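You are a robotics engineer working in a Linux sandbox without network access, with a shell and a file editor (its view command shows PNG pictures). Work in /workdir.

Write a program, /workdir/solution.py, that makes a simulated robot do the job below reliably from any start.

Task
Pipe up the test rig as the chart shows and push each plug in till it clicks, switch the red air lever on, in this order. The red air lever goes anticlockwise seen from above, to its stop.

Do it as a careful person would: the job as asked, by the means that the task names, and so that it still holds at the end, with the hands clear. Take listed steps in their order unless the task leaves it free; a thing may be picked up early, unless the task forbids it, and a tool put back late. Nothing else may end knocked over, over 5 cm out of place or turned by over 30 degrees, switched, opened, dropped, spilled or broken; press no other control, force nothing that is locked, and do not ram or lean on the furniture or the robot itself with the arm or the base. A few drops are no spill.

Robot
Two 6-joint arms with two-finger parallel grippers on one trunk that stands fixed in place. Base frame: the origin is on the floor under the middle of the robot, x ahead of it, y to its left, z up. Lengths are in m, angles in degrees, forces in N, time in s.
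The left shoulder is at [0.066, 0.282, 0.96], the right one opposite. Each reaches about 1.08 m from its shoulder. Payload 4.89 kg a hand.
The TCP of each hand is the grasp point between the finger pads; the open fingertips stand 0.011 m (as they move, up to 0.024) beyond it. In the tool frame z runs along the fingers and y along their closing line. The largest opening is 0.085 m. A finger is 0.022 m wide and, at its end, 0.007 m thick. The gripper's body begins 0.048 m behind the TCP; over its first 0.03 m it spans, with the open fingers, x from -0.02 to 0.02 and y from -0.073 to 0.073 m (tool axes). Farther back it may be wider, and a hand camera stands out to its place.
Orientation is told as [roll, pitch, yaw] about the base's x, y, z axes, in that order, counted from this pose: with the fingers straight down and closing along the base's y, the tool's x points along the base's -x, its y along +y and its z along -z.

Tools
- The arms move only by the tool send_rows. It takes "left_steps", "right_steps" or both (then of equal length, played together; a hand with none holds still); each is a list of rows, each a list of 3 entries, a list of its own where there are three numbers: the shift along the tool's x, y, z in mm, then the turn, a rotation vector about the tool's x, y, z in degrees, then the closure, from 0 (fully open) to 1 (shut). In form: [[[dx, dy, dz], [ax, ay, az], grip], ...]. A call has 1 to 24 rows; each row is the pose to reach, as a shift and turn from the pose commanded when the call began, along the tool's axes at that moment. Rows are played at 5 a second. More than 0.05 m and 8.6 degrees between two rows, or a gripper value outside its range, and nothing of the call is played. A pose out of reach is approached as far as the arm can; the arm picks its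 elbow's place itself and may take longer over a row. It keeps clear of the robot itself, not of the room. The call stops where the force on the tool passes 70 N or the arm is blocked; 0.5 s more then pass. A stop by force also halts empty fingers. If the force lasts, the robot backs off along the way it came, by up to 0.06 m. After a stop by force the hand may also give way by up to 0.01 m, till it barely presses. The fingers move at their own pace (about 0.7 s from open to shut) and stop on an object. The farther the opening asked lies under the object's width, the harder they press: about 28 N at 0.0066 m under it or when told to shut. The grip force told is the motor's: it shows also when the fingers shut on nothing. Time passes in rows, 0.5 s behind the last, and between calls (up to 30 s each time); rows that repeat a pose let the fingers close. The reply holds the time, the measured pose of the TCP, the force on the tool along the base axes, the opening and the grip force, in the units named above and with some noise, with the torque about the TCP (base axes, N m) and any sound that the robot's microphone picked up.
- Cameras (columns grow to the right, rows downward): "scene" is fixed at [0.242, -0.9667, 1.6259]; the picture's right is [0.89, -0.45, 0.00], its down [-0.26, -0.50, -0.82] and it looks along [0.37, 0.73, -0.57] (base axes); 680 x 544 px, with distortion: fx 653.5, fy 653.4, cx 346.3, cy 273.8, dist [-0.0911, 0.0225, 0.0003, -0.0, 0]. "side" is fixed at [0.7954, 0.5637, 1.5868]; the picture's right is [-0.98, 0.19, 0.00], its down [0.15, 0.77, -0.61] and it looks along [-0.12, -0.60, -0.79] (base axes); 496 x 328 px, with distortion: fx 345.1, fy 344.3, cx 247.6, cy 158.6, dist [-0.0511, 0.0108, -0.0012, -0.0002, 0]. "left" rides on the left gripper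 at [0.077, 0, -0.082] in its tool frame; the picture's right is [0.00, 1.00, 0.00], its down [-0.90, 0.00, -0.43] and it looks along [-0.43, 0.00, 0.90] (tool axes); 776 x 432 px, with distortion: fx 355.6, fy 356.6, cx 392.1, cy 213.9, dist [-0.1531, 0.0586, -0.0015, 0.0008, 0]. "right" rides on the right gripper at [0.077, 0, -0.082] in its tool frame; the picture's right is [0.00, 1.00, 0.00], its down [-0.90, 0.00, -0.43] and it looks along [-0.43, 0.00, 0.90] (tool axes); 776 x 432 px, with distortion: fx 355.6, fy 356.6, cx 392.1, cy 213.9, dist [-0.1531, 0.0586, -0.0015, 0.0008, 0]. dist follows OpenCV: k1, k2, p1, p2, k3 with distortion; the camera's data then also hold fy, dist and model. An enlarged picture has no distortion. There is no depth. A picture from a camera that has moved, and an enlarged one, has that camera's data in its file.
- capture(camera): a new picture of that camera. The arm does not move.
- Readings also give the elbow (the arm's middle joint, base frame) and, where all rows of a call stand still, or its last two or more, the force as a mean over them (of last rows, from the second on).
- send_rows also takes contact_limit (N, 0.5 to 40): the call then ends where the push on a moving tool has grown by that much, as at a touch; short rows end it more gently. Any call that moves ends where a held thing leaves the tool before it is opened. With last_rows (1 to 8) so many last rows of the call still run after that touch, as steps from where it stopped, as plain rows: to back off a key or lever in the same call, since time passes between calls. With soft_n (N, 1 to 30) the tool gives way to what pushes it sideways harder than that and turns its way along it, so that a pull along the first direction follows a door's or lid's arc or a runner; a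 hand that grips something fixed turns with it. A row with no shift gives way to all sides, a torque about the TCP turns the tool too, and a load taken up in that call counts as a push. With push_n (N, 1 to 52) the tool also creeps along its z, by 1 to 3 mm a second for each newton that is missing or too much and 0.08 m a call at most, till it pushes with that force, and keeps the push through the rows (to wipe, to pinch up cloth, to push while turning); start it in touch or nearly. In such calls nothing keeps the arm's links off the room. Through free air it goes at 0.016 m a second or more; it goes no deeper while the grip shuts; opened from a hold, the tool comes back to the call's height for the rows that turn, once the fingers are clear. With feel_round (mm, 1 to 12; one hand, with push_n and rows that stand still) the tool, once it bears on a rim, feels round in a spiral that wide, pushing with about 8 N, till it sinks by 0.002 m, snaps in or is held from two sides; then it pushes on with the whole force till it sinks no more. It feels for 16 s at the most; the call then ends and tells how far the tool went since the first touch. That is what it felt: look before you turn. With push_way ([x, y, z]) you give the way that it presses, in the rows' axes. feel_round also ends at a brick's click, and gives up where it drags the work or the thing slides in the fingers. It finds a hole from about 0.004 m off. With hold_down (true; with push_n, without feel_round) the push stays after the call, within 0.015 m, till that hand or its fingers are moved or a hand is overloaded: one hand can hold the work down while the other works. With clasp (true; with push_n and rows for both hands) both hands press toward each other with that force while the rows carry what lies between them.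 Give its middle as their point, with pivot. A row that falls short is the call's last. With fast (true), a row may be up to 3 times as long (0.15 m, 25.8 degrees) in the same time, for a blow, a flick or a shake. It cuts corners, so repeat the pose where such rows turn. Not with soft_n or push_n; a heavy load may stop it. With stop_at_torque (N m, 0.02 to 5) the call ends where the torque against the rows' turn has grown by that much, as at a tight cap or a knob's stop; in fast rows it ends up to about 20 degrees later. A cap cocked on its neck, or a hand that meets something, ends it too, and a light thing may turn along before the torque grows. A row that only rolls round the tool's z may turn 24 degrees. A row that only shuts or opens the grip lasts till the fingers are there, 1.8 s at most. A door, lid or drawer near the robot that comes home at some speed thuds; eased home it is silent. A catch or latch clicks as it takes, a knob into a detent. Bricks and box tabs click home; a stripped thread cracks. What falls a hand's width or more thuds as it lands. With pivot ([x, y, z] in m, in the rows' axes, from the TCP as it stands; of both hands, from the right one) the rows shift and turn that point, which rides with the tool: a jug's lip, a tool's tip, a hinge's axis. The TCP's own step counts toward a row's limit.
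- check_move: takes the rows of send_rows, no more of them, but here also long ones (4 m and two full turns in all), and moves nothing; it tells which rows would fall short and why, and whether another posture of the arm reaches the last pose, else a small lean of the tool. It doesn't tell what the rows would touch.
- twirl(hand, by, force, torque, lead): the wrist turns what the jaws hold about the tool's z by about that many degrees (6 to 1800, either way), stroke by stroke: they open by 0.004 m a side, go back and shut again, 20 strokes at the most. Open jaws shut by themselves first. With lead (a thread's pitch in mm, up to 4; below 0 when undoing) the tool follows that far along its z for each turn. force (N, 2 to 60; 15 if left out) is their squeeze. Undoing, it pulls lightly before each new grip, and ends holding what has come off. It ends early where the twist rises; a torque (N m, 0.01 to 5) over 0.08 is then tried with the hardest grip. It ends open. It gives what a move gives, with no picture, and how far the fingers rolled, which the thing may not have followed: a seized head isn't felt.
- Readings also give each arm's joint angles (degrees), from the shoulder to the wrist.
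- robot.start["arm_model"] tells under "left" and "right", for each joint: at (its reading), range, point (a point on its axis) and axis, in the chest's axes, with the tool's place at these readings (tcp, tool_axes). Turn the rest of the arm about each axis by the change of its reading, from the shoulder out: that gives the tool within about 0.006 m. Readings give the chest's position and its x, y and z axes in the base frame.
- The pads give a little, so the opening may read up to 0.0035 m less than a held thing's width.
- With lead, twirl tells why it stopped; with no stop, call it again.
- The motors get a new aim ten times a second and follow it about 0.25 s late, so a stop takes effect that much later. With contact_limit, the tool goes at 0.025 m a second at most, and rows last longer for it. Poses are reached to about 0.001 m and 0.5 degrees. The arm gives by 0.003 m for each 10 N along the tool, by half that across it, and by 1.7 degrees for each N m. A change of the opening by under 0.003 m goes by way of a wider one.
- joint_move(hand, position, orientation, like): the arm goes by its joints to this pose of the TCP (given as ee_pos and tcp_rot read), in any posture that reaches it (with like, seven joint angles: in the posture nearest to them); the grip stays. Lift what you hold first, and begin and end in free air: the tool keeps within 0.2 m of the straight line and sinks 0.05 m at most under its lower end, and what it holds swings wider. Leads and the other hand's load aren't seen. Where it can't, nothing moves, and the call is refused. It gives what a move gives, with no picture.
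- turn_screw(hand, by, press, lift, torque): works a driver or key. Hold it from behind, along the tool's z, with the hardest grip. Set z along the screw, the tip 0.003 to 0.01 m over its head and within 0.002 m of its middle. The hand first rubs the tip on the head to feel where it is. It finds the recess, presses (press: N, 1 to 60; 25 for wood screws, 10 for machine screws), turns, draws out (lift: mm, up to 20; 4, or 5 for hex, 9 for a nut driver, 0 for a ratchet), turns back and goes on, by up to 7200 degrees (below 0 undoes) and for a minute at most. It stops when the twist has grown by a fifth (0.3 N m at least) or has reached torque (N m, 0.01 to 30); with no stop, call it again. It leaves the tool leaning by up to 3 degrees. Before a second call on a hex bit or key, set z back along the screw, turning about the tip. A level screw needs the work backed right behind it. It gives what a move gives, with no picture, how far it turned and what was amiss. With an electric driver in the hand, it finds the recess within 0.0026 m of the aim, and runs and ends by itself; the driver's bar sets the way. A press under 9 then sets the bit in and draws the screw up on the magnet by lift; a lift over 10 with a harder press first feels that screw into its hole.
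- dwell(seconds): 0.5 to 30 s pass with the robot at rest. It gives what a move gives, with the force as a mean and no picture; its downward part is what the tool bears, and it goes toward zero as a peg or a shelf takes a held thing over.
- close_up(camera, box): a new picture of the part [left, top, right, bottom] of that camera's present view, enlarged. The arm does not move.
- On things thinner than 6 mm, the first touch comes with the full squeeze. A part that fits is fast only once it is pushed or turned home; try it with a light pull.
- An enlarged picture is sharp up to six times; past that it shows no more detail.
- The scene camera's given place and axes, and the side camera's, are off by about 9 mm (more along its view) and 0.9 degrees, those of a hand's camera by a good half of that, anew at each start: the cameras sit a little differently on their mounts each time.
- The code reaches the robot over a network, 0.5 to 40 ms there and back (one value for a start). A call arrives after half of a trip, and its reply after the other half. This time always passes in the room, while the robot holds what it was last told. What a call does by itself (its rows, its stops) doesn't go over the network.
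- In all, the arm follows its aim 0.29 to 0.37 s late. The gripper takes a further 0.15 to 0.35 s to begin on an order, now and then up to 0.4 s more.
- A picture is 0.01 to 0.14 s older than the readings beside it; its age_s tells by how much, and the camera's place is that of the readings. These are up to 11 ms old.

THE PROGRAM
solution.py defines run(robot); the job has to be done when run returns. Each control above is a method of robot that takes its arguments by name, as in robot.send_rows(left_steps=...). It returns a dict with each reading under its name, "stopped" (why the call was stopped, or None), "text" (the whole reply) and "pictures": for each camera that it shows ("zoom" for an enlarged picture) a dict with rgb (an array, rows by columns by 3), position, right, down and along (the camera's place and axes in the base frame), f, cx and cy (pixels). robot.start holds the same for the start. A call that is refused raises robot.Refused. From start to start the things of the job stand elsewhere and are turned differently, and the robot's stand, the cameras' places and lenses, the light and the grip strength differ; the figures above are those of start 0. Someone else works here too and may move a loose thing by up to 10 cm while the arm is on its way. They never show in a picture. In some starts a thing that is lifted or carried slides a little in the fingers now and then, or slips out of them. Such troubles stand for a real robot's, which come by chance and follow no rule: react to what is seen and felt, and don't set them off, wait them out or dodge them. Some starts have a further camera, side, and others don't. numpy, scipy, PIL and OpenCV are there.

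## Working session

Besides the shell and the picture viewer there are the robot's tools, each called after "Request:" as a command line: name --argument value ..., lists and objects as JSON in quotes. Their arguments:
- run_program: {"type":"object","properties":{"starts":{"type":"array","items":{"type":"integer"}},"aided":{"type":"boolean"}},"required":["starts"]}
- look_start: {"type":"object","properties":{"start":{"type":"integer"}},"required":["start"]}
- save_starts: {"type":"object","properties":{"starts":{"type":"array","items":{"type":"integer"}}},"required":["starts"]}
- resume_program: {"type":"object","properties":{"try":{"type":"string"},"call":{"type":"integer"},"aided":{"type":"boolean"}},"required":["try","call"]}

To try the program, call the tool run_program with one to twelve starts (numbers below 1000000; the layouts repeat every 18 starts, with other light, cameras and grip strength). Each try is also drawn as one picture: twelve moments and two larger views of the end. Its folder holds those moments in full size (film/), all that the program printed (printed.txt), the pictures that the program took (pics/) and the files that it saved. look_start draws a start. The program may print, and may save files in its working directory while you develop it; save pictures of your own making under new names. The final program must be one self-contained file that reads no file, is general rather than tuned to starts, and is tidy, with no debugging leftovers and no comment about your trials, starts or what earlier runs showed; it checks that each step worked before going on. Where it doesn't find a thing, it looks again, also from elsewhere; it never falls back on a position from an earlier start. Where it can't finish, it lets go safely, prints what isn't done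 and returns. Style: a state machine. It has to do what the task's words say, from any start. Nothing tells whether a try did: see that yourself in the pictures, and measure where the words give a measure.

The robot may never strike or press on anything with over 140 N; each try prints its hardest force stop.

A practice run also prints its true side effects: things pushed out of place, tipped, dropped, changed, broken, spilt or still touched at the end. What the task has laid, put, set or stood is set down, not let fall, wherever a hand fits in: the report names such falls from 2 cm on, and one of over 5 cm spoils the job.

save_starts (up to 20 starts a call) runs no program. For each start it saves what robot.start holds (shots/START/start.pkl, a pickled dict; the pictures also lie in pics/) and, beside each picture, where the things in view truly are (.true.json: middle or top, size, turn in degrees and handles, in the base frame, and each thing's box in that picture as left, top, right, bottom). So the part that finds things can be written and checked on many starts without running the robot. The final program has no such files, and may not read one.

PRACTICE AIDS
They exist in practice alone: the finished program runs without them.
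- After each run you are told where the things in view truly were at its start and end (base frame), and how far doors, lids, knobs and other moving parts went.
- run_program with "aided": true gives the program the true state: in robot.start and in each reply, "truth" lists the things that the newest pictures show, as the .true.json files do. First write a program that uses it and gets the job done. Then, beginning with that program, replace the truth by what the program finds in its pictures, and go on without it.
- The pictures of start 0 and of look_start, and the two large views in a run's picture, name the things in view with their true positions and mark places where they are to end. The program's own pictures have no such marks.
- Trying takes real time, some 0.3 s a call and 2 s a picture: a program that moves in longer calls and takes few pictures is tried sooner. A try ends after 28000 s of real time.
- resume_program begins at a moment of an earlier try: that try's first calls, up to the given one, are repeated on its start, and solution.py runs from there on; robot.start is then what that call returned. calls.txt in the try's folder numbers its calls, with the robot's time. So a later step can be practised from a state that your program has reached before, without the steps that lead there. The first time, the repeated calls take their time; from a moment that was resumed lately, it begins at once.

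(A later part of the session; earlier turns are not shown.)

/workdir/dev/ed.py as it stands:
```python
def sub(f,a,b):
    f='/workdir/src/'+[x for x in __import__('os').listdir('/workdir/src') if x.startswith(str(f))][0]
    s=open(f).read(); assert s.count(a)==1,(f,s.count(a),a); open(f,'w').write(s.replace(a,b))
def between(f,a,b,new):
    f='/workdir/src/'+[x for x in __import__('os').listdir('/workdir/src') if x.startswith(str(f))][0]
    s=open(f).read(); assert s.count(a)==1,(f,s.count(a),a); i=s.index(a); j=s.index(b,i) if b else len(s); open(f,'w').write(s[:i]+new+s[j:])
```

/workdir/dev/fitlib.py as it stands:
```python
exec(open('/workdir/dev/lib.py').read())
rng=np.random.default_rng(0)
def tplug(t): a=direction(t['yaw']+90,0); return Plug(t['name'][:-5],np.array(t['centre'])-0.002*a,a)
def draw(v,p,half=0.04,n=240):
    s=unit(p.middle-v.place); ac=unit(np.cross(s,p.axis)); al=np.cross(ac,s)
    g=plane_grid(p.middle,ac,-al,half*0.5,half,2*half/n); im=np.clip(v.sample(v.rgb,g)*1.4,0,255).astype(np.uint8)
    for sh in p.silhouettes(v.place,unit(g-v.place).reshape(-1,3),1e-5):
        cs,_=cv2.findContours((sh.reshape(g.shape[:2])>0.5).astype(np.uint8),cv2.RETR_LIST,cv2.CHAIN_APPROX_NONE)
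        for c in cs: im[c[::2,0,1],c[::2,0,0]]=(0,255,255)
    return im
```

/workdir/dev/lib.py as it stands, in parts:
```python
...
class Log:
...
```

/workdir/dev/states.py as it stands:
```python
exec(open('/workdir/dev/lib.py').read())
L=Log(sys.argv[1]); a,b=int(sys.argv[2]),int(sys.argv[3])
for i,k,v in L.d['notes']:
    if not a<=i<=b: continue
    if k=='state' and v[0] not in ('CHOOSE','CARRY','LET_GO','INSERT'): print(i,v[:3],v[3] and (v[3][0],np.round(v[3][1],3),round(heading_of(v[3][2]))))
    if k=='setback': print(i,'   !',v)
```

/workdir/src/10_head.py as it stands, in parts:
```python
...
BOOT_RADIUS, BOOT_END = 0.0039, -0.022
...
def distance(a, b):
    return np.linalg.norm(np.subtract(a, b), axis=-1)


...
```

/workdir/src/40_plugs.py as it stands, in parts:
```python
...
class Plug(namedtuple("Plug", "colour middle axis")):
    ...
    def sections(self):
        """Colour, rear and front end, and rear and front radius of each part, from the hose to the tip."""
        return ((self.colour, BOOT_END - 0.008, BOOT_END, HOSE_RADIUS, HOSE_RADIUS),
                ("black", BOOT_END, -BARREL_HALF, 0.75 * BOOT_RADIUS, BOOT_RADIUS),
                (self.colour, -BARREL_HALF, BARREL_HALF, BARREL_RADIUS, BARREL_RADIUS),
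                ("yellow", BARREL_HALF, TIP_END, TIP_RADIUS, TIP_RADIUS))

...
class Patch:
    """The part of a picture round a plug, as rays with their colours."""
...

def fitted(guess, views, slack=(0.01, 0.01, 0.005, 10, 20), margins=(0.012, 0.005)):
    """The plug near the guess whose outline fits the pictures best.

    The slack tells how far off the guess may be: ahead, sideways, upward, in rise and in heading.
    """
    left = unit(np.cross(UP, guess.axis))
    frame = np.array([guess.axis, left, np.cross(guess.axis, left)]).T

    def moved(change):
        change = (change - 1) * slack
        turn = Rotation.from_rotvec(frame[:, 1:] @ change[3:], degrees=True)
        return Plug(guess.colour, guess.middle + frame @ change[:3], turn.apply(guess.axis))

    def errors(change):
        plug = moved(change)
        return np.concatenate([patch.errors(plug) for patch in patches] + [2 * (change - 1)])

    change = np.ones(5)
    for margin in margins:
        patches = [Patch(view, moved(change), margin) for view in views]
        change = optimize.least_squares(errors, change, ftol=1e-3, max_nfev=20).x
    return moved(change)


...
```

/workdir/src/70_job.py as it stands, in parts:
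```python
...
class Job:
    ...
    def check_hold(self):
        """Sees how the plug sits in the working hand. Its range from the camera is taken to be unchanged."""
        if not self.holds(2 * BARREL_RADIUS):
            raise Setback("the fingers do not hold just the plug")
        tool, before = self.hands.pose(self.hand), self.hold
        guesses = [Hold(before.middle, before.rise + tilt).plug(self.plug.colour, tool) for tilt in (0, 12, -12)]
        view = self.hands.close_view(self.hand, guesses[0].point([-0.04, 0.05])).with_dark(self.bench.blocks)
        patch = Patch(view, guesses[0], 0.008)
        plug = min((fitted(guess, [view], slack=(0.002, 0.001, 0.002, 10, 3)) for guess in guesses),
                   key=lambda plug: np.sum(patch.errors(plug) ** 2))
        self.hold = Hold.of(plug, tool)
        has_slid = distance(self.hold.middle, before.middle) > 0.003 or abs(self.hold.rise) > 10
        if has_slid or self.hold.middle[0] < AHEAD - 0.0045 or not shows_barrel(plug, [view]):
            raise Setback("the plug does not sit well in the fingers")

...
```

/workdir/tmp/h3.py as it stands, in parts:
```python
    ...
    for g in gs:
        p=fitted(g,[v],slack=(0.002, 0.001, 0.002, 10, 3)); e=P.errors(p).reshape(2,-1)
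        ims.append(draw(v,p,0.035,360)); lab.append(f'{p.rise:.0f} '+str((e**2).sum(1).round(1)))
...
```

View /workdir/tmp/s.png

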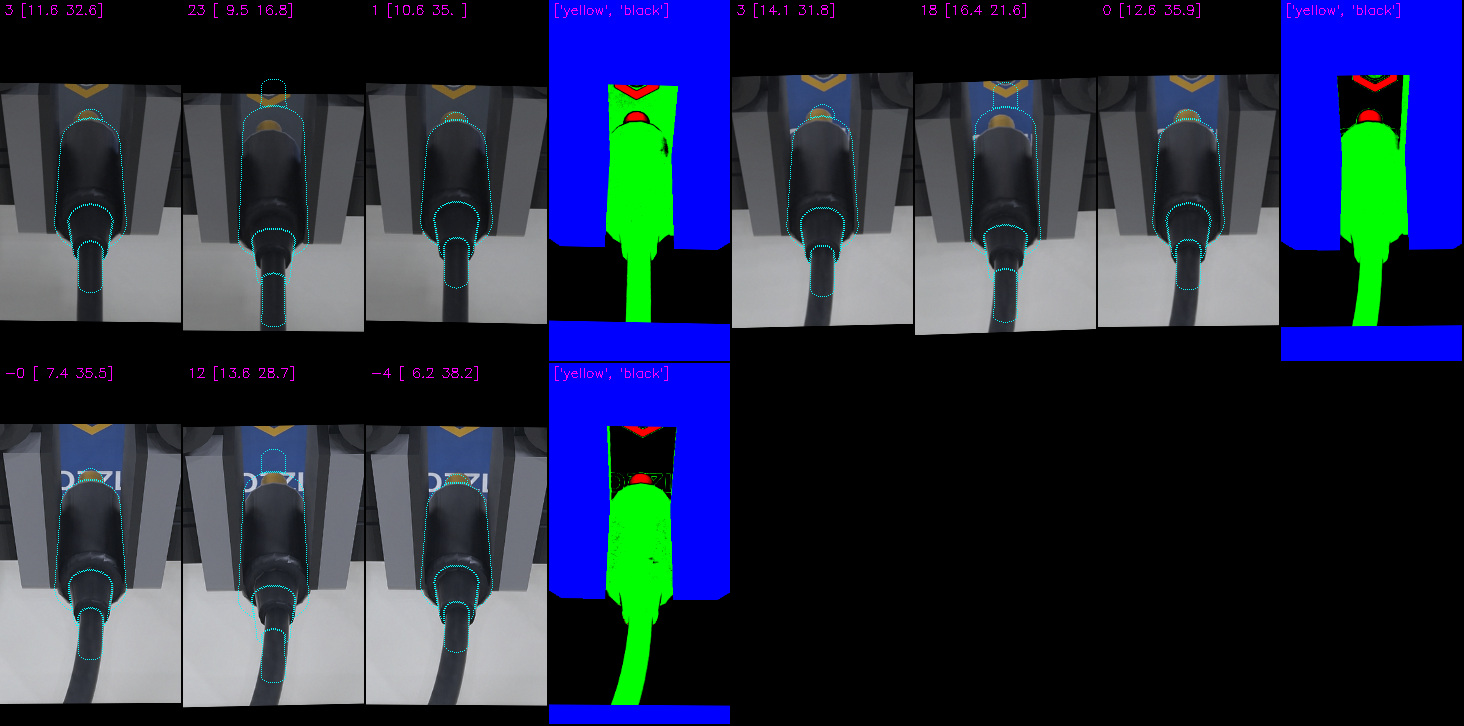

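```bash
cd /workdir; python - <<'E'
exec(open('dev/ed.py').read())
sub(40,'BOOT_END - 0.008, BOOT_END','BOOT_END - 0.024, BOOT_END')
E
export OMP_NUM_THREADS=1 OPENBLAS_NUM_THREADS=1; time (python dev/holds.py black 007 > tmp/a.txt & python dev/holds.py red,yellow,green,blue 008 > tmp/b.txt; wait); tail -n 16 tmp/a.txt | cut -c1-170; tail -n 12 tmp/b.txt | cut -c1-170
```

```text
008_start27 123 INSERT black tip err [0.9 4.1] rise -4 5 true -1 mid [ 10.7 -22.2] [ 11.7 -20.5] [ 10.6 -21.8] 
008_start27 146 INSERT black tip err [0.8 3. ] rise -4 3 true -2 mid [ 10.3 -20.3] [ 11.1 -19.2] [ 10.1 -19.5] 
008_start27 169 INSERT black tip err [1.  3.4] rise -3 5 true -2 mid [ 10.9 -22.4] [ 12.  -20.7] [ 10.7 -21.1] 
008_start27 190 GRASP black tip err [-0.  -3.1] rise -1 -6 true -1 mid [  9.5 -22.3] [ 10.1 -21.4] [ 10.  -20.6] 
009_start28 100 INSERT black tip err [1.1 3.9] rise -4 6 true 0 mid [  9.1 -20.6] [  9.8 -19.7] [  8.3 -20.7] 
009_start30 98 GRASP black tip err [ 0.2 -2.6] rise 1 -5 true 0 mid [  8.4 -22.8] [  9.5 -21.6] [  9.2 -21.3] 
009_start36 125 GRASP black tip err [ 6.6 -4.6] rise 0 -3 true 0 mid [ 11. -21.] [  9.5 -24. ] [  2.9 -21. ] the plug does not sit we
009_start36 127 INSERT black tip err [ 6.6 -2.5] rise -3 1 true 1 mid [  9.5 -24. ] [  8.6 -24.8] [  2.3 -21.5] 
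009_start36 138 INSERT black tip err [ 6.4 -4.8] rise 1 -1 true -3 mid [  8.6 -24.8] [  7.8 -25.7] [  0.9 -20.8] 
009_start36 149 INSERT black tip err [11.6 -7.1] rise -1 8 true 10 mid [  7.8 -25.7] [  4.5 -28.2] [ -7.2 -21.9] the plug does not sit we
009_start38 464 GRASP black tip err [-7.1 -2. ] rise -2 -5 true -2 mid [  7.7 -21.5] [  8.3 -21.4] [ 15.3 -21. ] 
009_start38 466 INSERT black tip err [-6.8 -0.7] rise -5 -10 true -3 mid [  8.3 -21.4] [  9.5 -19.8] [ 15.9 -21.2] 
009_start39 96 INSERT black tip err [0.5 7.3] rise -4 11 true 1 mid [ 11.3 -20.3] [ 12.3 -18.4] [ 11.  -20.9] the plug does not sit we
009_start39 119 INSERT black tip err [0.8 6.5] rise -4 9 true 0 mid [ 10.9 -21.1] [ 12.  -19.5] [ 10.4 -21.6] 
009_start45 146 GRASP black tip err [-2.  -0.2] rise -2 -9 true -3 mid [  8.  -23.4] [  9.7 -20.4] [ 11.5 -22.8] the plug does not sit we
70 mean [ 0.55 -0.29 -1.95] sd [1.49 1.81 3.13]
008_start25 199 GRASP blue tip err [-1.1 -0.6] rise -2 -4 true 0 mid [  9.6 -21.9] [  9.9 -22.2] [ 10.9 -23.2] the plug does not sit we
008_start25 201 INSERT blue tip err [-0.4 -0.6] rise -4 -1 true 0 mid [  9.9 -22.2] [ 10.3 -22.7] [ 10.6 -22.8] the plug does not sit we
008_start27 260 INSERT red tip err [ 2.7 -1.1] rise 0 0 true 0 mid [ 11.4 -20.9] [ 11.8 -21.5] [  9.1 -20.5] 
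183 mean [ 0.59 -0.46 -0.56] sd [0.79 0.58 0.5 ]
real	3m13.856s
user	4m27.266s
sys	0m1.235s
```

```bash
cd /workdir; python - <<'E'
exec(open('dev/ed.py').read())
sub(40,'BOOT_END - 0.024, BOOT_END','BOOT_END - 0.008, BOOT_END')
sub(70,'Patch(view, guesses[0], 0.008)','Patch(view, guesses[0], 0.001)')
sub(70,'slack=(0.002, 0.001, 0.002, 10, 3))','slack=(0.002, 0.001, 0.002, 10, 3), margins=eval(__import__("os").environ["MG"]))')
E
export OMP_NUM_THREADS=1 OPENBLAS_NUM_THREADS=1; time (MG="0.012,0.005" python dev/holds.py black 007 > tmp/a.txt & MG="0.006,0.002" python dev/holds.py black 007 > tmp/b.txt; wait); tail -n 14 tmp/a.txt | cut -c1-170; tail -n 14 tmp/b.txt | cut -c1-170
```

```text
007_start10 179 INSERT black tip err [ 4.4 -3.9] rise -3 16 true 21 mid [ 10.1 -22.5] [  9.  -23.1] [  5.4 -21. ] the plug does not sit we
008_start23 166 GRASP black tip err [ 0.4 -2.9] rise 0 -8 true 0 mid [  9.8 -22.7] [ 10.3 -22.2] [  9.7 -22.8] 
008_start26 146 GRASP black tip err [-0.7 -2.4] rise 0 -5 true 0 mid [  9.6 -21.8] [  9.9 -21. ] [ 10.6 -20.7] 
008_start27 121 GRASP black tip err [-0.4 -2.4] rise -2 -4 true -1 mid [ 10.1 -22.9] [ 10.8 -22.2] [ 11.1 -21.3] 
008_start27 167 GRASP black tip err [-1.2 -4. ] rise -3 -7 true -2 mid [ 10.3 -23. ] [ 10.2 -23.1] [ 11.2 -21.4] 
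009_start36 125 GRASP black tip err [ 6.9 -6.1] rise 0 -7 true 0 mid [ 11. -21.] [ 10.  -23.8] [  2.9 -21. ] 
009_start36 127 INSERT black tip err [ 6.7 -2.9] rise -7 0 true 1 mid [ 10.  -23.8] [  8.7 -25. ] [  2.3 -21.5] 
009_start36 138 INSERT black tip err [ 6.2 -4.7] rise 0 -1 true -3 mid [  8.7 -25. ] [  7.6 -25.6] [  0.9 -20.8] 
009_start36 149 INSERT black tip err [11.  -6.5] rise -1 10 true 10 mid [  7.6 -25.6] [  4.  -28.4] [ -7.2 -21.9] the plug does not sit we
009_start38 464 GRASP black tip err [-7.4 -0.3] rise -2 -3 true -2 mid [  7.7 -21.5] [  7.9 -21. ] [ 15.3 -21. ] 
009_start38 466 INSERT black tip err [-8.  -0.8] rise -3 -11 true -3 mid [  7.9 -21. ] [  8.5 -19.6] [ 15.9 -21.2] the plug does not sit we
009_start45 146 GRASP black tip err [-2.6  1.4] rise -2 -4 true -3 mid [  8.  -23.4] [  8.9 -21.2] [ 11.5 -22.8] 
009_start45 148 INSERT black tip err [-3.1  1.7] rise -4 -4 true -3 mid [  8.9 -21.2] [  8.9 -20.6] [ 11.8 -22.8] 
70 mean [ 0.17 -0.5  -1.94] sd [1.27 0.88 1.02]
008_start19 164 INSERT black tip err [0.2 5.3] rise -2 8 true 1 mid [ 11.  -20.6] [ 11.9 -19.6] [ 11.1 -21.7] 
008_start26 146 GRASP black tip err [-0.4 -2.5] rise 0 -5 true 0 mid [  9.6 -21.8] [ 10.3 -21.2] [ 10.6 -20.7] 
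009_start30 125 GRASP black tip err [-0.6 -2.5] rise 0 -5 true 0 mid [  9.7 -21.1] [  9.8 -20.6] [ 10.3 -20.3] 
009_start36 125 GRASP black tip err [ 6.6 -5.4] rise 0 -5 true 0 mid [ 11. -21.] [  9.5 -23.8] [  2.9 -21. ] the plug does not sit we
009_start36 127 INSERT black tip err [ 6.4 -2.6] rise -5 0 true 1 mid [  9.5 -23.8] [  8.4 -24.8] [  2.3 -21.5] 
009_start36 138 INSERT black tip err [ 6.1 -4.9] rise 0 -2 true -3 mid [  8.4 -24.8] [  7.5 -25.4] [  0.9 -20.8] 
009_start36 149 INSERT black tip err [11.1 -6.7] rise -2 9 true 10 mid [  7.5 -25.4] [  4.  -28.2] [ -7.2 -21.9] the plug does not sit we
009_start38 464 GRASP black tip err [-7.4 -0.9] rise -2 -3 true -2 mid [  7.7 -21.5] [  7.9 -21.3] [ 15.3 -21. ] 
009_start38 466 INSERT black tip err [-7.6 -0.8] rise -3 -10 true -3 mid [  7.9 -21.3] [  8.9 -19.6] [ 15.9 -21.2] the plug does not sit we
009_start39 96 INSERT black tip err [0.3 8.3] rise -2 13 true 1 mid [ 11.2 -20.4] [ 12.3 -18.4] [ 11.  -20.9] the plug does not sit we
009_start39 119 INSERT black tip err [0.5 8.4] rise -3 13 true 0 mid [ 10.9 -21.3] [ 12.2 -19.3] [ 10.4 -21.6] the plug does not sit we
009_start39 142 INSERT black tip err [0.4 8. ] rise -3 13 true 0 mid [ 11.1 -21.3] [ 12.6 -19.1] [ 11.1 -21.3] the plug does not sit we
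009_start45 146 GRASP black tip err [-1.9 -0. ] rise -2 -8 true -3 mid [  8.  -23.4] [  9.7 -20.9] [ 11.5 -22.8] the plug does not sit we
67 mean [ 0.39 -0.63 -2.17] sd [1.18 1.15 1.89]
real	3m16.502s
user	4m33.860s
sys	0m1.626s
```

```bash
cd /workdir; python - <<'E'
exec(open('dev/ed.py').read())
sub(70,', margins=eval(__import__("os").environ["MG"]))',')')
sub(70,'distance(self.hold.middle, before.middle) > 0.003 or','distance(self.hold.middle, before.middle) > 0.0025 or')
sub(40,'slack=(0.01, 0.01, 0.005, 10, 20), margins=(0.012, 0.005)):','slack=(0.01, 0.01, 0.005, 10, 20)):')
sub(40,'for margin in margins:','for margin in (0.012, 0.005):')
E
grep -n "environ" src/*; sed -n '/def check_hold/,/def before_port/p' src/70_job.py
export OMP_NUM_THREADS=1 OPENBLAS_NUM_THREADS=1; (python dev/holds.py red,yellow 007 > tmp/a.txt & python dev/holds.py green,blue 007 > tmp/b.txt; wait); grep -v "^007.*INSERT" tmp/a.txt | tail -n 8 | cut -c1-170; grep -v "^007.*INSERT" tmp/b.txt | tail -n 8 | cut -c1-170
```

```text
    def check_hold(self):
        """Sees how the plug sits in the working hand. Its range from the camera is taken to be unchanged."""
        if not self.holds(2 * BARREL_RADIUS):
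            raise Setback("the fingers do not hold just the plug")
        tool, before = self.hands.pose(self.hand), self.hold
        guesses = [Hold(before.middle, before.rise + tilt).plug(self.plug.colour, tool) for tilt in (0, 12, -12)]
        view = self.hands.close_view(self.hand, guesses[0].point([-0.04, 0.05])).with_dark(self.bench.blocks)
        patch = Patch(view, guesses[0], 0.001)
        plug = min((fitted(guess, [view], slack=(0.002, 0.001, 0.002, 10, 3)) for guess in guesses),
                   key=lambda plug: np.sum(patch.errors(plug) ** 2))
        self.hold = Hold.of(plug, tool)
        has_slid = distance(self.hold.middle, before.middle) > 0.0025 or abs(self.hold.rise) > 10
        if has_slid or self.hold.middle[0] < AHEAD - 0.0045 or not shows_barrel(plug, [view]):
            raise Setback("the plug does not sit well in the fingers")

    def before_port(self, gap, lift=0.0):
007_start10 278 GRASP red tip err [-3.2  0.2] rise -3 -2 true -1 mid [ 11.5 -19.3] [ 12.2 -18.7] [ 15.4 -19.6] 
008_start21 235 GRASP yellow tip err [-2.4 -0.3] rise 0 -1 true 0 mid [  9.3 -21.8] [  9.1 -21.6] [ 11.5 -21.9] 
110 mean [-0.09  0.01 -0.58] sd [0.9  0.52 0.44]
008_start25 199 GRASP blue tip err [-1.4 -0.3] rise -2 -3 true 0 mid [  9.6 -21.9] [  9.6 -22.2] [ 10.9 -23.2] the plug does not sit we
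008_start25 201 INSERT blue tip err [-0.1 -0.7] rise -3 -1 true 0 mid [  9.6 -22.2] [ 10.5 -22.8] [ 10.6 -22.8] the plug does not sit we
110 mean [-0.08 -0.42 -0.81] sd [0.77 0.61 0.47]
```

```bash
cd /workdir; python dev/states.py 009_start38 100 515 | cut -c1-110 | head -70; cat dev/plans.py; cat dev/calls.py
```

```text
106 ['INSPECT', 'right', 2] ('black', array([ 0.79 , -0.184,  0.746]), 36)
113 ['GRASP', 'right', 2] ('black', array([ 0.791, -0.185,  0.746]), 36)
136 ['INSPECT', 'right', 3] ('black', array([ 0.82 , -0.106,  0.751]), 35)
143 ['SHIFT', 'right', 3] ('black', array([ 0.821, -0.107,  0.751]), 34)
157 ['INSPECT', 'right', 3] ('black', array([ 0.813, -0.098,  0.75 ]), 48)
164 ['SHIFT', 'right', 3] ('black', array([ 0.814, -0.099,  0.749]), 47)
178 ['INSPECT', 'right', 3] ('black', array([ 0.807, -0.097,  0.749]), 54)
185 ['SHIFT', 'right', 3] ('black', array([ 0.808, -0.097,  0.75 ]), 53)
199 ['INSPECT', 'right', 3] ('black', array([ 0.806, -0.097,  0.75 ]), 55)
206 ['SHIFT', 'right', 3] ('black', array([ 0.807, -0.098,  0.75 ]), 54)
220 ['INSPECT', 'left', 7] ('red', array([ 0.782, -0.007,  0.747]), 11)
227 ['GRASP', 'left', 7] ('red', array([ 0.782, -0.007,  0.747]), 10)
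247 ['INSPECT', 'left', 8] ('red', array([0.764, 0.104, 0.747]), 21)
254 ['GRASP', 'left', 8] ('red', array([0.765, 0.104, 0.746]), 21)
277 ['INSPECT', 'left', 6] ('yellow', array([0.877, 0.187, 0.747]), 9)
284 ['SHIFT', 'left', 6] ('yellow', array([0.877, 0.187, 0.747]), 9)
301 ['INSPECT', 'left', 6] ('yellow', array([0.805, 0.174, 0.747]), 9)
308 ['GRASP', 'left', 6] ('yellow', array([0.806, 0.174, 0.747]), 9)
328 ['INSPECT', 'left', 9] ('yellow', array([0.786, 0.196, 0.748]), 53)
335 ['GRASP', 'left', 9] ('yellow', array([0.787, 0.196, 0.747]), 52)
355 ['INSPECT', 'right', 5] ('green', array([ 0.792, -0.295,  0.747]), -17)
362 ['SHIFT', 'right', 5] ('green', array([ 0.793, -0.296,  0.746]), -17)
376 ['INSPECT', 'right', 5] ('green', array([ 0.763, -0.237,  0.746]), -2)
383 ['GRASP', 'right', 5] ('green', array([ 0.764, -0.237,  0.747]), -2)
403 ['INSPECT', 'right', 0] ('green', array([ 0.753, -0.382,  0.746]), -72)
410 ['GRASP', 'right', 0] ('green', array([ 0.753, -0.382,  0.746]), -71)
430 ['INSPECT', 'right', 3] ('black', array([ 0.815, -0.087,  0.748]), 43)
437 ['SHIFT', 'right', 3] ('black', array([ 0.815, -0.088,  0.749]), 42)
451 ['INSPECT', 'right', 3] ('black', array([ 0.754, -0.122,  0.746]), 62)
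458 ['GRASP', 'right', 3] ('black', array([ 0.755, -0.122,  0.747]), 62)
476 ['VERIFY', 'right', 3] ('black', array([ 0.755, -0.122,  0.747]), 62)
482 ['RESEAT', 'right', 4] ('blue', array([ 0.856, -0.126,  0.78 ]), 0)
491 ['VERIFY', 'right', 4] ('blue', array([ 0.856, -0.126,  0.78 ]), 0)
497 ['SWITCH_ON', 'right', 4] ('blue', array([ 0.856, -0.126,  0.78 ]), 0)
# plans.py run:index ... : top views of the inspection before that log index, with the planned grip
__name__='x'
exec(open('/workdir/dev/roomlib.py').read())
for arg in sys.argv[1:]:
    run,i=arg.split(':'); i=int(i); L=Log(run); N=L.d['notes']
    st=[n for n in N if n[1]=='state' and n[0]==i][-1][2]; p=Plug(*st[3]); grip=Pose(*st[4])
    hose=[n for n in N if n[1]=='trace_hose' and n[0]<=i][-1][2]; obs=[n for n in N if n[1]=='obstacles_round' and n[0]<=i][-1][2]
    it=[it for it in L.items if it['tag']=='INSPECT' and it['i']<i][-2]; v=L.view(it)
    b=Bench(L.rig,Lever(*L.d['lever'][:len(Lever._fields)])); n=crowding(b.grasp_pose(p),PLUG_OPENING,obs)
    im=topdraw(v,p,hose,obs[::3],grip,half=0.09,n=420)
    if st[0]=='SHIFT':
        ax=unit(p.axis*[1,1,0]); lf=np.cross(UP,ax); c=p.point(-0.02); s=0.18/420; P=np.array([grip.place]+[q[0] for q in st[5]])
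        cv2.polylines(im,[np.c_[210-(P-c)@lf/s,210-(P-c)@ax/s].round().astype(np.int32)],False,(0,0,0),2)
    ims.append(im); labs.append(f'{run[4:]} {i} {st[0]} n={n}')
sheet(ims,4,labels=labs)
exec(open('/workdir/dev/lib.py').read())
run=sys.argv[1]; a,b=int(sys.argv[2]),int(sys.argv[3]); L=Log(run)
notes={}
for n in L.d['notes']: notes.setdefault(n[0],[]).append(n)
hand='right'
for i,(tag,kw,rep) in enumerate(L.log):
    for n in notes.get(i,[]):
        if n[1]=='state':
            hand=n[2][1]
            if a<=i<=b: print('--',n[2][:3], n[2][3] and (n[2][3][0],np.round(n[2][3][1],4),round(heading_of(n[2][3][2]))))
        elif a<=i<=b and n[1]=='setback': print('-- SETBACK',n[2])
    if not a<=i<=b: continue
    if hand+'_ee_pos' not in rep or 'send_rows' not in tag: print(i,tag); continue
    hs=[h for h in HANDS if h+'_steps' in kw]; h=hs[0] if len(hs)==1 else hand
    opt={k:v for k,v in kw.items() if 'steps' not in k and k!='push_way'}
    extra={k:v for k,v in rep.items() if not k.startswith(('left','right','chest')) and k not in('t','text','pictures','truth','stopped')}
    print(i,tag[:6],h[0],len(kw[h+'_steps']),opt,'t%.0f'%rep['t'],rep[h+'_ee_pos'],rep[h+'_tcp_rot'],'F',rep.get(h+'_mean force',rep[h+'_contact_force']),'w',rep[h+'_gripper_width'],(rep['stopped'] or '')[:150],extra or '')
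```

```bash
cd /workdir; python dev/plans.py 009_start38:143 009_start38:164 009_start38:185 009_start38:206 009_start38:437 009_start38:458; python dev/calls.py 009_start38 146 152 | cut -c1-220;  python dev/calls.py 009_start38 167 173 | cut -c1-220; python dev/calls.py 009_start38 440 446 | cut -c1-220;  python dev/calls.py 009_start38 461 475 | cut -c1-220
```

```text
146 SHIFT: r 6 {'contact_limit': 5} t228 [0.7759, -0.1367, 0.7937] [0.2, -0.1, 36.6] F [-0.4, -0.2, -0.7] w 0.0137  
147 SHIFT: r 5 {'contact_limit': 5} t230 [0.7762, -0.1377, 0.7836] [0.2, -0.1, 36.6] F [0.7, -0.6, 0.0] w 0.0137  
148 SHIFT: r 1 {} t231 [0.7762, -0.1377, 0.7847] [0.2, -0.2, 36.6] F [-0.3, -0.6, 0.2] w 0.0137  
149 SHIFT: r 1 {} t232 [0.7765, -0.1376, 0.7849] [-0.3, 0.1, 37.1] F [0.49, -0.14, 0.12] w 0.0032  
150 SHIFT: r 11 {'contact_limit': 5} t233 [0.7731, -0.1393, 0.7903] [-0.3, 0.0, 37.0] F [1.7, -0.1, 0.6] w 0.0032 stopped in row 3 (right hand): the force on the tool changed by as much as was asked; the commanded pose n
-- ['LET_GO', 'right', 3] ('black', array([ 0.821 , -0.1067,  0.7513]), 34)
151 LET_GO r 7 {'contact_limit': 4} t235 [0.7764, -0.1397, 0.7739] [-0.4, -0.4, 36.9] F [4.0, 0.1, 1.4] w 0.0032 stopped in row 7 (right hand): the force on the tool changed by as much as was asked; the commanded pose no
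152 LET_GO r 1 {} t237 [0.7768, -0.1395, 0.7744] [-0.4, -0.4, 36.9] F [0.36, -0.09, 0.29] w 0.0146  
167 SHIFT: r 6 {'contact_limit': 5} t259 [0.779, -0.1383, 0.7928] [-0.3, 0.0, 42.4] F [0.2, 0.4, 0.0] w 0.0141  
168 SHIFT: r 6 {'contact_limit': 5} t261 [0.7768, -0.1391, 0.7774] [0.0, -0.3, 41.9] F [-0.5, -0.4, 0.6] w 0.0141  
169 SHIFT: r 1 {} t262 [0.7758, -0.14, 0.7774] [0.0, -0.3, 41.9] F [0.2, -0.8, -0.9] w 0.0141  
170 SHIFT: r 1 {} t263 [0.776, -0.14, 0.7775] [0.3, 0.0, 41.9] F [0.52, -0.08, 0.05] w 0.003  
171 SHIFT: r 9 {'contact_limit': 5} t264 [0.7729, -0.1439, 0.7847] [0.0, -0.6, 41.8] F [3.0, 1.0, 0.4] w 0.003 stopped in row 3 (right hand): the force on the tool changed by as much as was asked; the commanded pose now 
-- ['LET_GO', 'right', 3] ('black', array([ 0.8143, -0.0985,  0.7492]), 47)
172 LET_GO r 5 {'contact_limit': 4} t266 [0.7736, -0.1437, 0.7773] [-0.5, -0.5, 41.6] F [4.5, 0.1, 1.1] w 0.003 stopped in row 5 (right hand): the force on the tool changed by as much as was asked; the commanded pose now
173 LET_GO r 1 {} t268 [0.7741, -0.1436, 0.778] [-0.6, -0.5, 41.6] F [0.59, -0.08, 0.33] w 0.0142  
440 SHIFT: r 6 {'contact_limit': 5} t703 [0.6941, -0.1669, 0.7793] [-0.1, 0.1, 59.3] F [0.1, 0.2, 1.2] w 0.0143  
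441 SHIFT: r 6 {'contact_limit': 5} t705 [0.6954, -0.1659, 0.7645] [0.2, -0.3, 59.3] F [-0.1, 0.5, -0.5] w 0.0143  
442 SHIFT: r 1 {} t706 [0.6954, -0.1647, 0.7642] [0.2, -0.3, 59.3] F [0.3, -0.3, -0.7] w 0.0143  
443 SHIFT: r 1 {} t707 [0.6953, -0.1647, 0.7641] [0.2, -0.3, 59.3] F [0.01, 0.02, 0.27] w 0.0034  
444 SHIFT: r 12 {'contact_limit': 5} t711 [0.659, -0.1928, 0.7708] [-0.1, 0.3, 18.0] F [0.6, 0.0, -0.1] w 0.0034  
-- ['LET_GO', 'right', 3] ('black', array([ 0.815 , -0.0883,  0.7491]), 42)
445 LET_GO r 2 {'contact_limit': 4} t712 [0.6587, -0.1926, 0.7646] [-0.1, 0.4, 18.1] F [-0.2, 1.0, 0.1] w 0.0034  
446 LET_GO r 1 {} t713 [0.6588, -0.1926, 0.7647] [-0.1, 0.3, 18.1] F [0.17, 0.27, -0.08] w 0.0144  
461 GRASP: r 6 {'contact_limit': 5} t734 [0.749, -0.1352, 0.7791] [0.1, -20.0, 62.3] F [-0.2, -0.1, -0.3] w 0.0215  
462 GRASP: r 6 {'contact_limit': 5} t736 [0.7517, -0.1289, 0.768] [-0.3, -20.1, 62.9] F [0.4, -0.4, 1.0] w 0.0215  
463 GRASP: r 1 {} t737 [0.7526, -0.1292, 0.768] [-0.5, -20.2, 62.9] F [1.84, -0.18, 1.98] w 0.0129  
464 GRASP:close_up
-- ['CARRY', 'right', 3] ('black', array([ 0.7553, -0.1218,  0.7465]), 62)
465 CARRY: r 15 {'contact_limit': 5} t742 [0.7734, -0.1617, 0.8156] [0.1, -11.7, 0.0] F [-0.1, -0.1, -0.4] w 0.0129  
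-- ['INSERT', 'right', 3] ('black', array([ 0.7553, -0.1218,  0.7465]), 62)
466 INSERT:close_up
467 INSERT r 8 {'contact_limit': 6} t746 [0.8233, -0.1609, 0.8016] [0.2, -24.5, 0.0] F [0.1, -0.3, -1.0] w 0.0129  
468 INSERT r 4 {'contact_limit': 6} t748 [0.8309, -0.1619, 0.7997] [-0.4, -24.5, 0.8] F [0.1, -0.1, -0.6] w 0.0129  
469 INSERT r 3 {'contact_limit': 6} t749 [0.8353, -0.1623, 0.8002] [0.2, -23.8, 0.0] F [-3.5, 0.4, -0.7] w 0.0129  
470 INSERT r 5 {'contact_limit': 6} t750 [0.8398, -0.1625, 0.7995] [0.3, -24.4, 0.1] F [2.3, -0.1, -0.7] w 0.0129 stopped in row 4 (right hand): the force on the tool changed by as much as was asked; the commanded pose n
471 INSERT r 2 {'push_n': 18, 'feel_round': 4} t758 [0.8457, -0.1631, 0.8] [2.3, -21.3, -0.3] F [-8.01, 2.71, 0.34] w 0.0129 stopped in row 2 (right hand): it sank and bears again, or is held from two sides; the commande
472 INSERT r 7 {'contact_limit': 30} t760 [0.8491, -0.1627, 0.7999] [2.1, -19.9, -0.3] F [-27.6, -2.3, 3.2] w 0.0129  
473 INSERT r 4 {} t761 [0.8486, -0.163, 0.7991] [2.3, -21.0, -0.2] F [-0.2, 0.3, -3.1] w 0.0129  
474 INSERT r 1 {} t763 [0.8485, -0.1627, 0.8002] [2.3, -21.5, -0.2] F [-0.12, 0.08, -0.97] w 0.0204  
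475 INSERT r 5 {} t764 [0.8165, -0.1671, 0.8824] [2.3, -21.6, -0.2] F [-0.7, 0.1, 0.6] w 0.0204  
```

View /workdir/tmp/s.png

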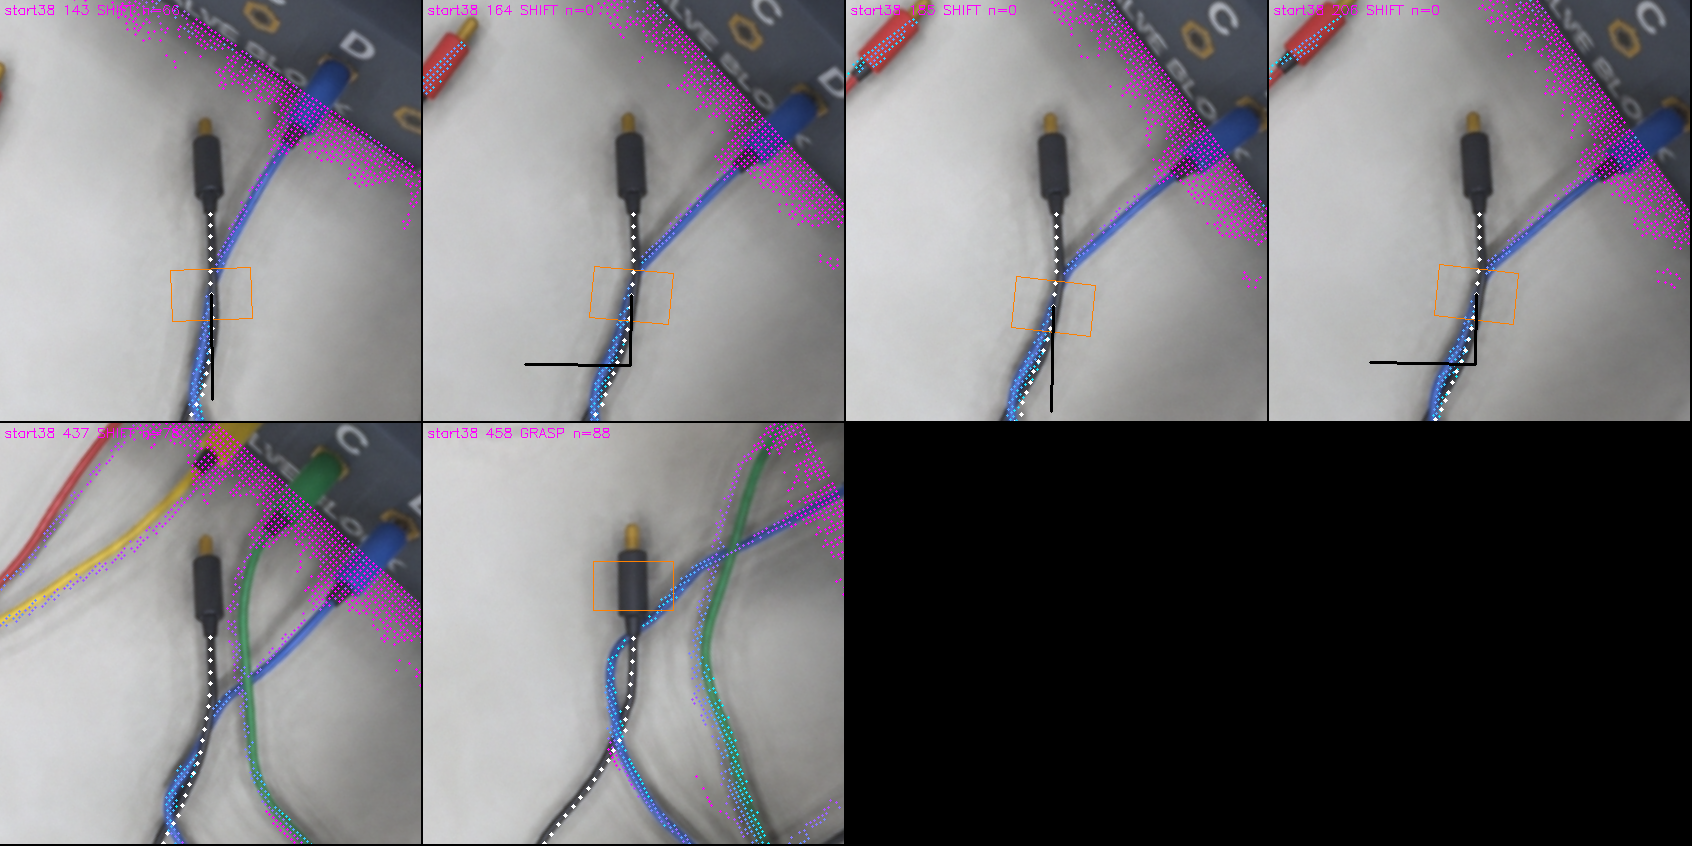

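```bash
cd /workdir; cat > dev/track.py <<'E'
exec(open('/workdir/dev/lib.py').read())
# changes of the seated plugs' true depth through a try
for run in sys.argv[1:]:
    L=Log(run); last={}
    for it in L.items:
        for t in it['truth'] or []:
            c=t['centre']
            if 'plug' in t['name'] and c[0]>0.845 and c[2]>0.772 and abs(c[2]-0.78)<0.006:
                k=int(distance(L.rig.ports,c).argmin())
                if (k not in last and c[0]<0.862) or abs(last.get(k,c[0])-c[0])>0.0015: print(run,it['i'],it['tag'],k,t['name'],c,t['yaw'],t['tilt'])
                last[k]=c[0]
    print(run,[(i,tag[:6],rep['heard']) for i,(tag,kw,rep) in enumerate(L.log) if rep.get('heard') and not('INSERT' in tag and 'snap' in str(rep['heard']))], sum('snap' in str(rep.get('heard')) for _,_,rep in L.log))
E
python dev/track.py $(ls runs | grep ^009); python dev/calls.py 009_start38 483 490 | cut -c1-200
```

```text
009_start22 [] 10
009_start28 [] 10
009_start30 [] 10
009_start32 [] 10
009_start36 [] 10
009_start37 [] 10
009_start38 155 CHOOSE 4 blue plug [0.861, -0.126, 0.779] -90.0 93
009_start38 492 VERIFY 4 blue plug [0.863, -0.126, 0.779] -91.0 93
009_start38 [] 10
009_start39 [] 10
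009_start41 334 CHOOSE 6 yellow plug [0.861, -0.104, 0.779] -90.0 92
009_start41 [] 10
009_start42 [] 10
009_start45 [] 10
009_start47 [] 10
483 RESEAT r 6 {'contact_limit': 5} t778 [0.8433, -0.1263, 0.816] [-0.1, -20.0, 0.0] F [0.2, 1.0, 0.6] w 0.0209  
484 RESEAT r 6 {'contact_limit': 5} t780 [0.8452, -0.1242, 0.8013] [-0.1, -20.0, 0.0] F [-0.6, -0.2, 0.1] w 0.0209  
485 RESEAT r 1 {} t781 [0.8451, -0.1246, 0.8014] [-0.1, -20.0, 0.0] F [-0.15, -0.5, 0.29] w 0.0128  
486 RESEAT r 6 {'contact_limit': 30} t783 [0.8491, -0.1254, 0.8022] [-0.1, -19.0, 0.1] F [-17.2, -1.0, 2.4] w 0.0128  
487 RESEAT r 3 {'contact_limit': 30} t784 [0.8503, -0.1253, 0.8018] [-0.3, -18.6, 0.0] F [-25.7, -3.5, 3.3] w 0.0128  
488 RESEAT r 4 {} t785 [0.8494, -0.1257, 0.8013] [0.0, -20.0, 0.1] F [-0.4, 0.6, 1.5] w 0.0128  
489 RESEAT r 1 {} t787 [0.8494, -0.1257, 0.8013] [0.0, -20.0, 0.1] F [-0.14, 0.15, 0.29] w 0.0205  
490 RESEAT r 5 {} t789 [0.8201, -0.1258, 0.8857] [0.0, -20.0, 0.1] F [-0.3, 0.1, 0.2] w 0.0205  
```

```bash
cd /workdir; python dev/states.py 009_start28 100 515 | grep -v "INSPECT" | cut -c1-100; python dev/states.py 009_start41 150 400 | grep -v "INSPECT" | cut -c1-100;  python dev/states.py 009_start39 380 550 | grep -v "INSPECT" | cut -c1-100;  python dev/states.py 009_start37 40 200 | grep -v "INSPECT" | cut -c1-100;  python dev/states.py 009_start47 260 330 | grep -v "INSPECT" | cut -c1-100
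```

```text
119 ['GRASP', 'right', 3] ('black', array([0.815, 0.001, 0.746]), 14)
128    ! the plug does not sit well in the fingers
142 ['SHIFT', 'right', 3] ('black', array([ 0.784, -0.11 ,  0.747]), -16)
163 ['SHIFT', 'right', 3] ('black', array([ 0.729, -0.101,  0.749]), -24)
184 ['SHIFT', 'right', 3] ('black', array([ 0.728, -0.084,  0.747]), 6)
205 ['SHIFT', 'right', 3] ('black', array([ 0.705, -0.141,  0.747]), 20)
226 ['GRASP', 'left', 8] ('red', array([ 0.707, -0.004,  0.747]), 32)
253 ['SHIFT', 'right', 7] ('red', array([ 0.748, -0.135,  0.746]), -39)
274 ['SHIFT', 'right', 7] ('red', array([ 0.695, -0.061,  0.747]), -67)
295 ['GRASP', 'left', 7] ('red', array([0.743, 0.001, 0.747]), -28)
322 ['GRASP', 'left', 6] ('yellow', array([0.825, 0.222, 0.747]), -26)
349 ['GRASP', 'left', 9] ('yellow', array([0.807, 0.233, 0.748]), 44)
376 ['GRASP', 'right', 5] ('green', array([ 0.797, -0.293,  0.747]), -15)
403 ['GRASP', 'right', 0] ('green', array([ 0.739, -0.298,  0.746]), -68)
430 ['SHIFT', 'right', 3] ('black', array([ 0.747, -0.158,  0.747]), -74)
451 ['SHIFT', 'right', 3] ('black', array([ 0.788, -0.088,  0.746]), -17)
472 ['GRASP', 'right', 3] ('black', array([ 0.771, -0.017,  0.746]), 19)
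489 ['VERIFY', 'right', 3] ('black', array([ 0.771, -0.017,  0.746]), 19)
495 ['SWITCH_ON', 'right', 3] ('black', array([ 0.771, -0.017,  0.746]), 19)
157 ['GRASP', 'left', 6] ('yellow', array([ 0.72 , -0.009,  0.747]), -16)
184 ['SHIFT', 'left', 9] ('yellow', array([0.756, 0.047, 0.748]), 28)
205 ['SHIFT', 'left', 9] ('yellow', array([0.716, 0.028, 0.747]), 28)
226 ['SHIFT', 'left', 9] ('yellow', array([0.674, 0.045, 0.747]), 37)
247 ['SHIFT', 'left', 9] ('yellow', array([0.641, 0.019, 0.747]), 49)
268 ['GRASP', 'left', 9] ('yellow', array([ 0.692, -0.033,  0.747]), 38)
295 ['GRASP', 'left', 8] ('red', array([0.82 , 0.117, 0.747]), 31)
322 ['SHIFT', 'left', 7] ('red', array([ 0.847, -0.005,  0.747]), 31)
343 ['GRASP', 'left', 7] ('red', array([ 0.829, -0.057,  0.747]), 7)
370 ['GRASP', 'right', 5] ('green', array([ 0.816, -0.424,  0.748]), 34)
398 ['SHIFT', 'right', 0] ('green', array([ 0.79 , -0.384,  0.748]), -48)
398 ['SHIFT', 'right', 3] ('black', array([ 0.82 , -0.079,  0.746]), 8)
401    ! the plug no longer lies where it did
412 ['SHIFT', 'right', 3] ('black', array([ 0.82 , -0.079,  0.746]), 8)
415    ! the plug no longer lies where it did
426 ['SHIFT', 'right', 3] ('black', array([ 0.82 , -0.079,  0.746]), 8)
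447 ['SHIFT', 'right', 3] ('black', array([ 0.792, -0.091,  0.745]), 21)
468 ['GRASP', 'right', 3] ('black', array([ 0.761, -0.06 ,  0.746]), 26)
477    ! the plug does not sit well in the fingers
491 ['SHIFT', 'right', 3] ('black', array([ 0.782, -0.108,  0.749]), 6)
512 ['GRASP', 'right', 3] ('black', array([ 0.697, -0.081,  0.746]), 50)
529 ['VERIFY', 'right', 3] ('black', array([ 0.697, -0.081,  0.746]), 50)
535 ['SWITCH_ON', 'right', 3] ('black', array([ 0.697, -0.081,  0.746]), 50)
65 ['SHIFT', 'right', 4] ('blue', array([ 0.682, -0.174,  0.746]), -18)
72    ! the fingers missed it
84 ['GRASP', 'right', 4] ('blue', array([ 0.677, -0.154,  0.749]), 57)
111 ['GRASP', 'right', 2] ('black', array([ 0.764, -0.128,  0.746]), 16)
138 ['GRASP', 'right', 3] ('black', array([ 0.724, -0.037,  0.745]), 54)
144    ! the fingers do not hold just the plug
156 ['SHIFT', 'right', 3] ('black', array([ 0.725, -0.034,  0.746]), 80)
177 ['GRASP', 'right', 3] ('black', array([ 0.735, -0.085,  0.746]), 68)
186    ! the plug does not sit well in the fingers
200 ['SHIFT', 'right', 3] ('black', array([ 0.784, -0.212,  0.746]), 10)
282 ['GRASP', 'left', 6] ('yellow', array([0.814, 0.307, 0.747]), -14)
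290    ! it slipped out
302 ['GRASP', 'left', 6] ('yellow', array([0.801, 0.305, 0.747]), -16)
330 ['GRASP', 'left', 9] ('yellow', array([0.779, 0.296, 0.746]), 55)
```

```bash
cd /workdir; python dev/plans.py 009_start28:163 009_start28:184 009_start28:205 009_start28:253 009_start41:184 009_start41:205 009_start41:226 009_start41:247 009_start39:398 009_start37:65 009_start37:138 009_start28:430; python dev/calls.py 009_start47 287 295 | cut -c1-260; python dev/calls.py 009_start37 68 74 | cut -c1-200
```

```text
287 GRASP: l 1 {} t471 [0.8049, 0.3097, 0.769] [0.2, -20.0, -14.0] F [-0.08, 0.19, -0.06] w 0.0128  
288 GRASP:close_up
-- ['CARRY', 'left', 6] ('yellow', array([0.8143, 0.3068, 0.7468]), -14)
289 CARRY: l 24 {'contact_limit': 5} t476 [0.7902, 0.3062, 0.8169] [0.1, -20.1, -13.6] F [-0.5, 0.2, 0.1] w 0.0 stopped in row 8 (left hand): the held thing left the tool; the commanded pose is now the measured one {'stopped in row 8 (left hand)': 'the held th
-- SETBACK it slipped out
-- ['LET_GO', 'left', 6] ('yellow', array([0.8143, 0.3068, 0.7468]), -14)
290 LET_GO l 1 {} t477 [0.7902, 0.3064, 0.817] [0.1, -20.1, -13.6] F [-0.11, -0.19, 0.03] w 0.0209  
291 LET_GO l 5 {} t479 [0.7603, 0.3122, 0.9008] [0.1, -20.1, -13.6] F [0.1, -0.1, 0.2] w 0.0209  
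-- ['CHOOSE', 'left', 6] ('yellow', array([0.8143, 0.3068, 0.7468]), -14)
292 CHOOSE l 10 {} t481 [0.7048, 0.1793, 1.0501] [0.0, -0.1, -0.4] F [-0.15, -0.06, 0.02] w 0.0855  
293 CHOOSE:capture
294 CHOOSE:capture
-- ['INSPECT', 'left', 6] ('yellow', array([0.8005, 0.3054, 0.7465]), -16)
295 INSPEC l 11 {} t485 [0.7735, 0.2687, 0.9078] [0.1, -2.9, 55.1] F [0.04, -0.17, -0.59] w 0.0855  
68 SHIFT: r 6 {'contact_limit': 5} t100 [0.6431, -0.1737, 0.7756] [-0.1, -0.2, 48.0] F [-0.3, 0.0, 0.0] w 0.0139  
69 SHIFT: r 5 {'contact_limit': 5} t101 [0.6422, -0.1751, 0.7682] [-0.2, -0.2, 48.0] F [0.0, 0.3, 0.6] w 0.0139 stopped in row 5 (right hand): the force on the tool changed by as much as was asked; th
70 SHIFT: r 1 {} t102 [0.6422, -0.1751, 0.7682] [-0.2, -0.2, 48.0] F [0.0, 0.3, 1.0] w 0.0139  
71 SHIFT: r 1 {} t103 [0.6424, -0.1753, 0.768] [-0.2, -0.2, 48.0] F [0.42, -0.28, 1.44] w 0.0003  
-- SETBACK the fingers missed it
-- ['LET_GO', 'right', 4] ('blue', array([ 0.6823, -0.1742,  0.7463]), -18)
72 LET_GO r 1 {} t105 [0.6423, -0.1753, 0.7683] [-0.2, -0.2, 48.0] F [0.1, 0.03, 0.66] w 0.0146  
73 LET_GO r 5 {} t106 [0.6399, -0.174, 0.8571] [-0.2, -0.3, 48.0] F [-0.6, -0.9, 0.5] w 0.0146  
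-- ['CHOOSE', 'right', 4] ('blue', array([ 0.6823, -0.1742,  0.7463]), -18)
74 CHOOSE r 11 {} t109 [0.7056, -0.3741, 1.0483] [-0.2, 0.2, 0.2] F [0.03, -0.03, 0.29] w 0.0855  
```

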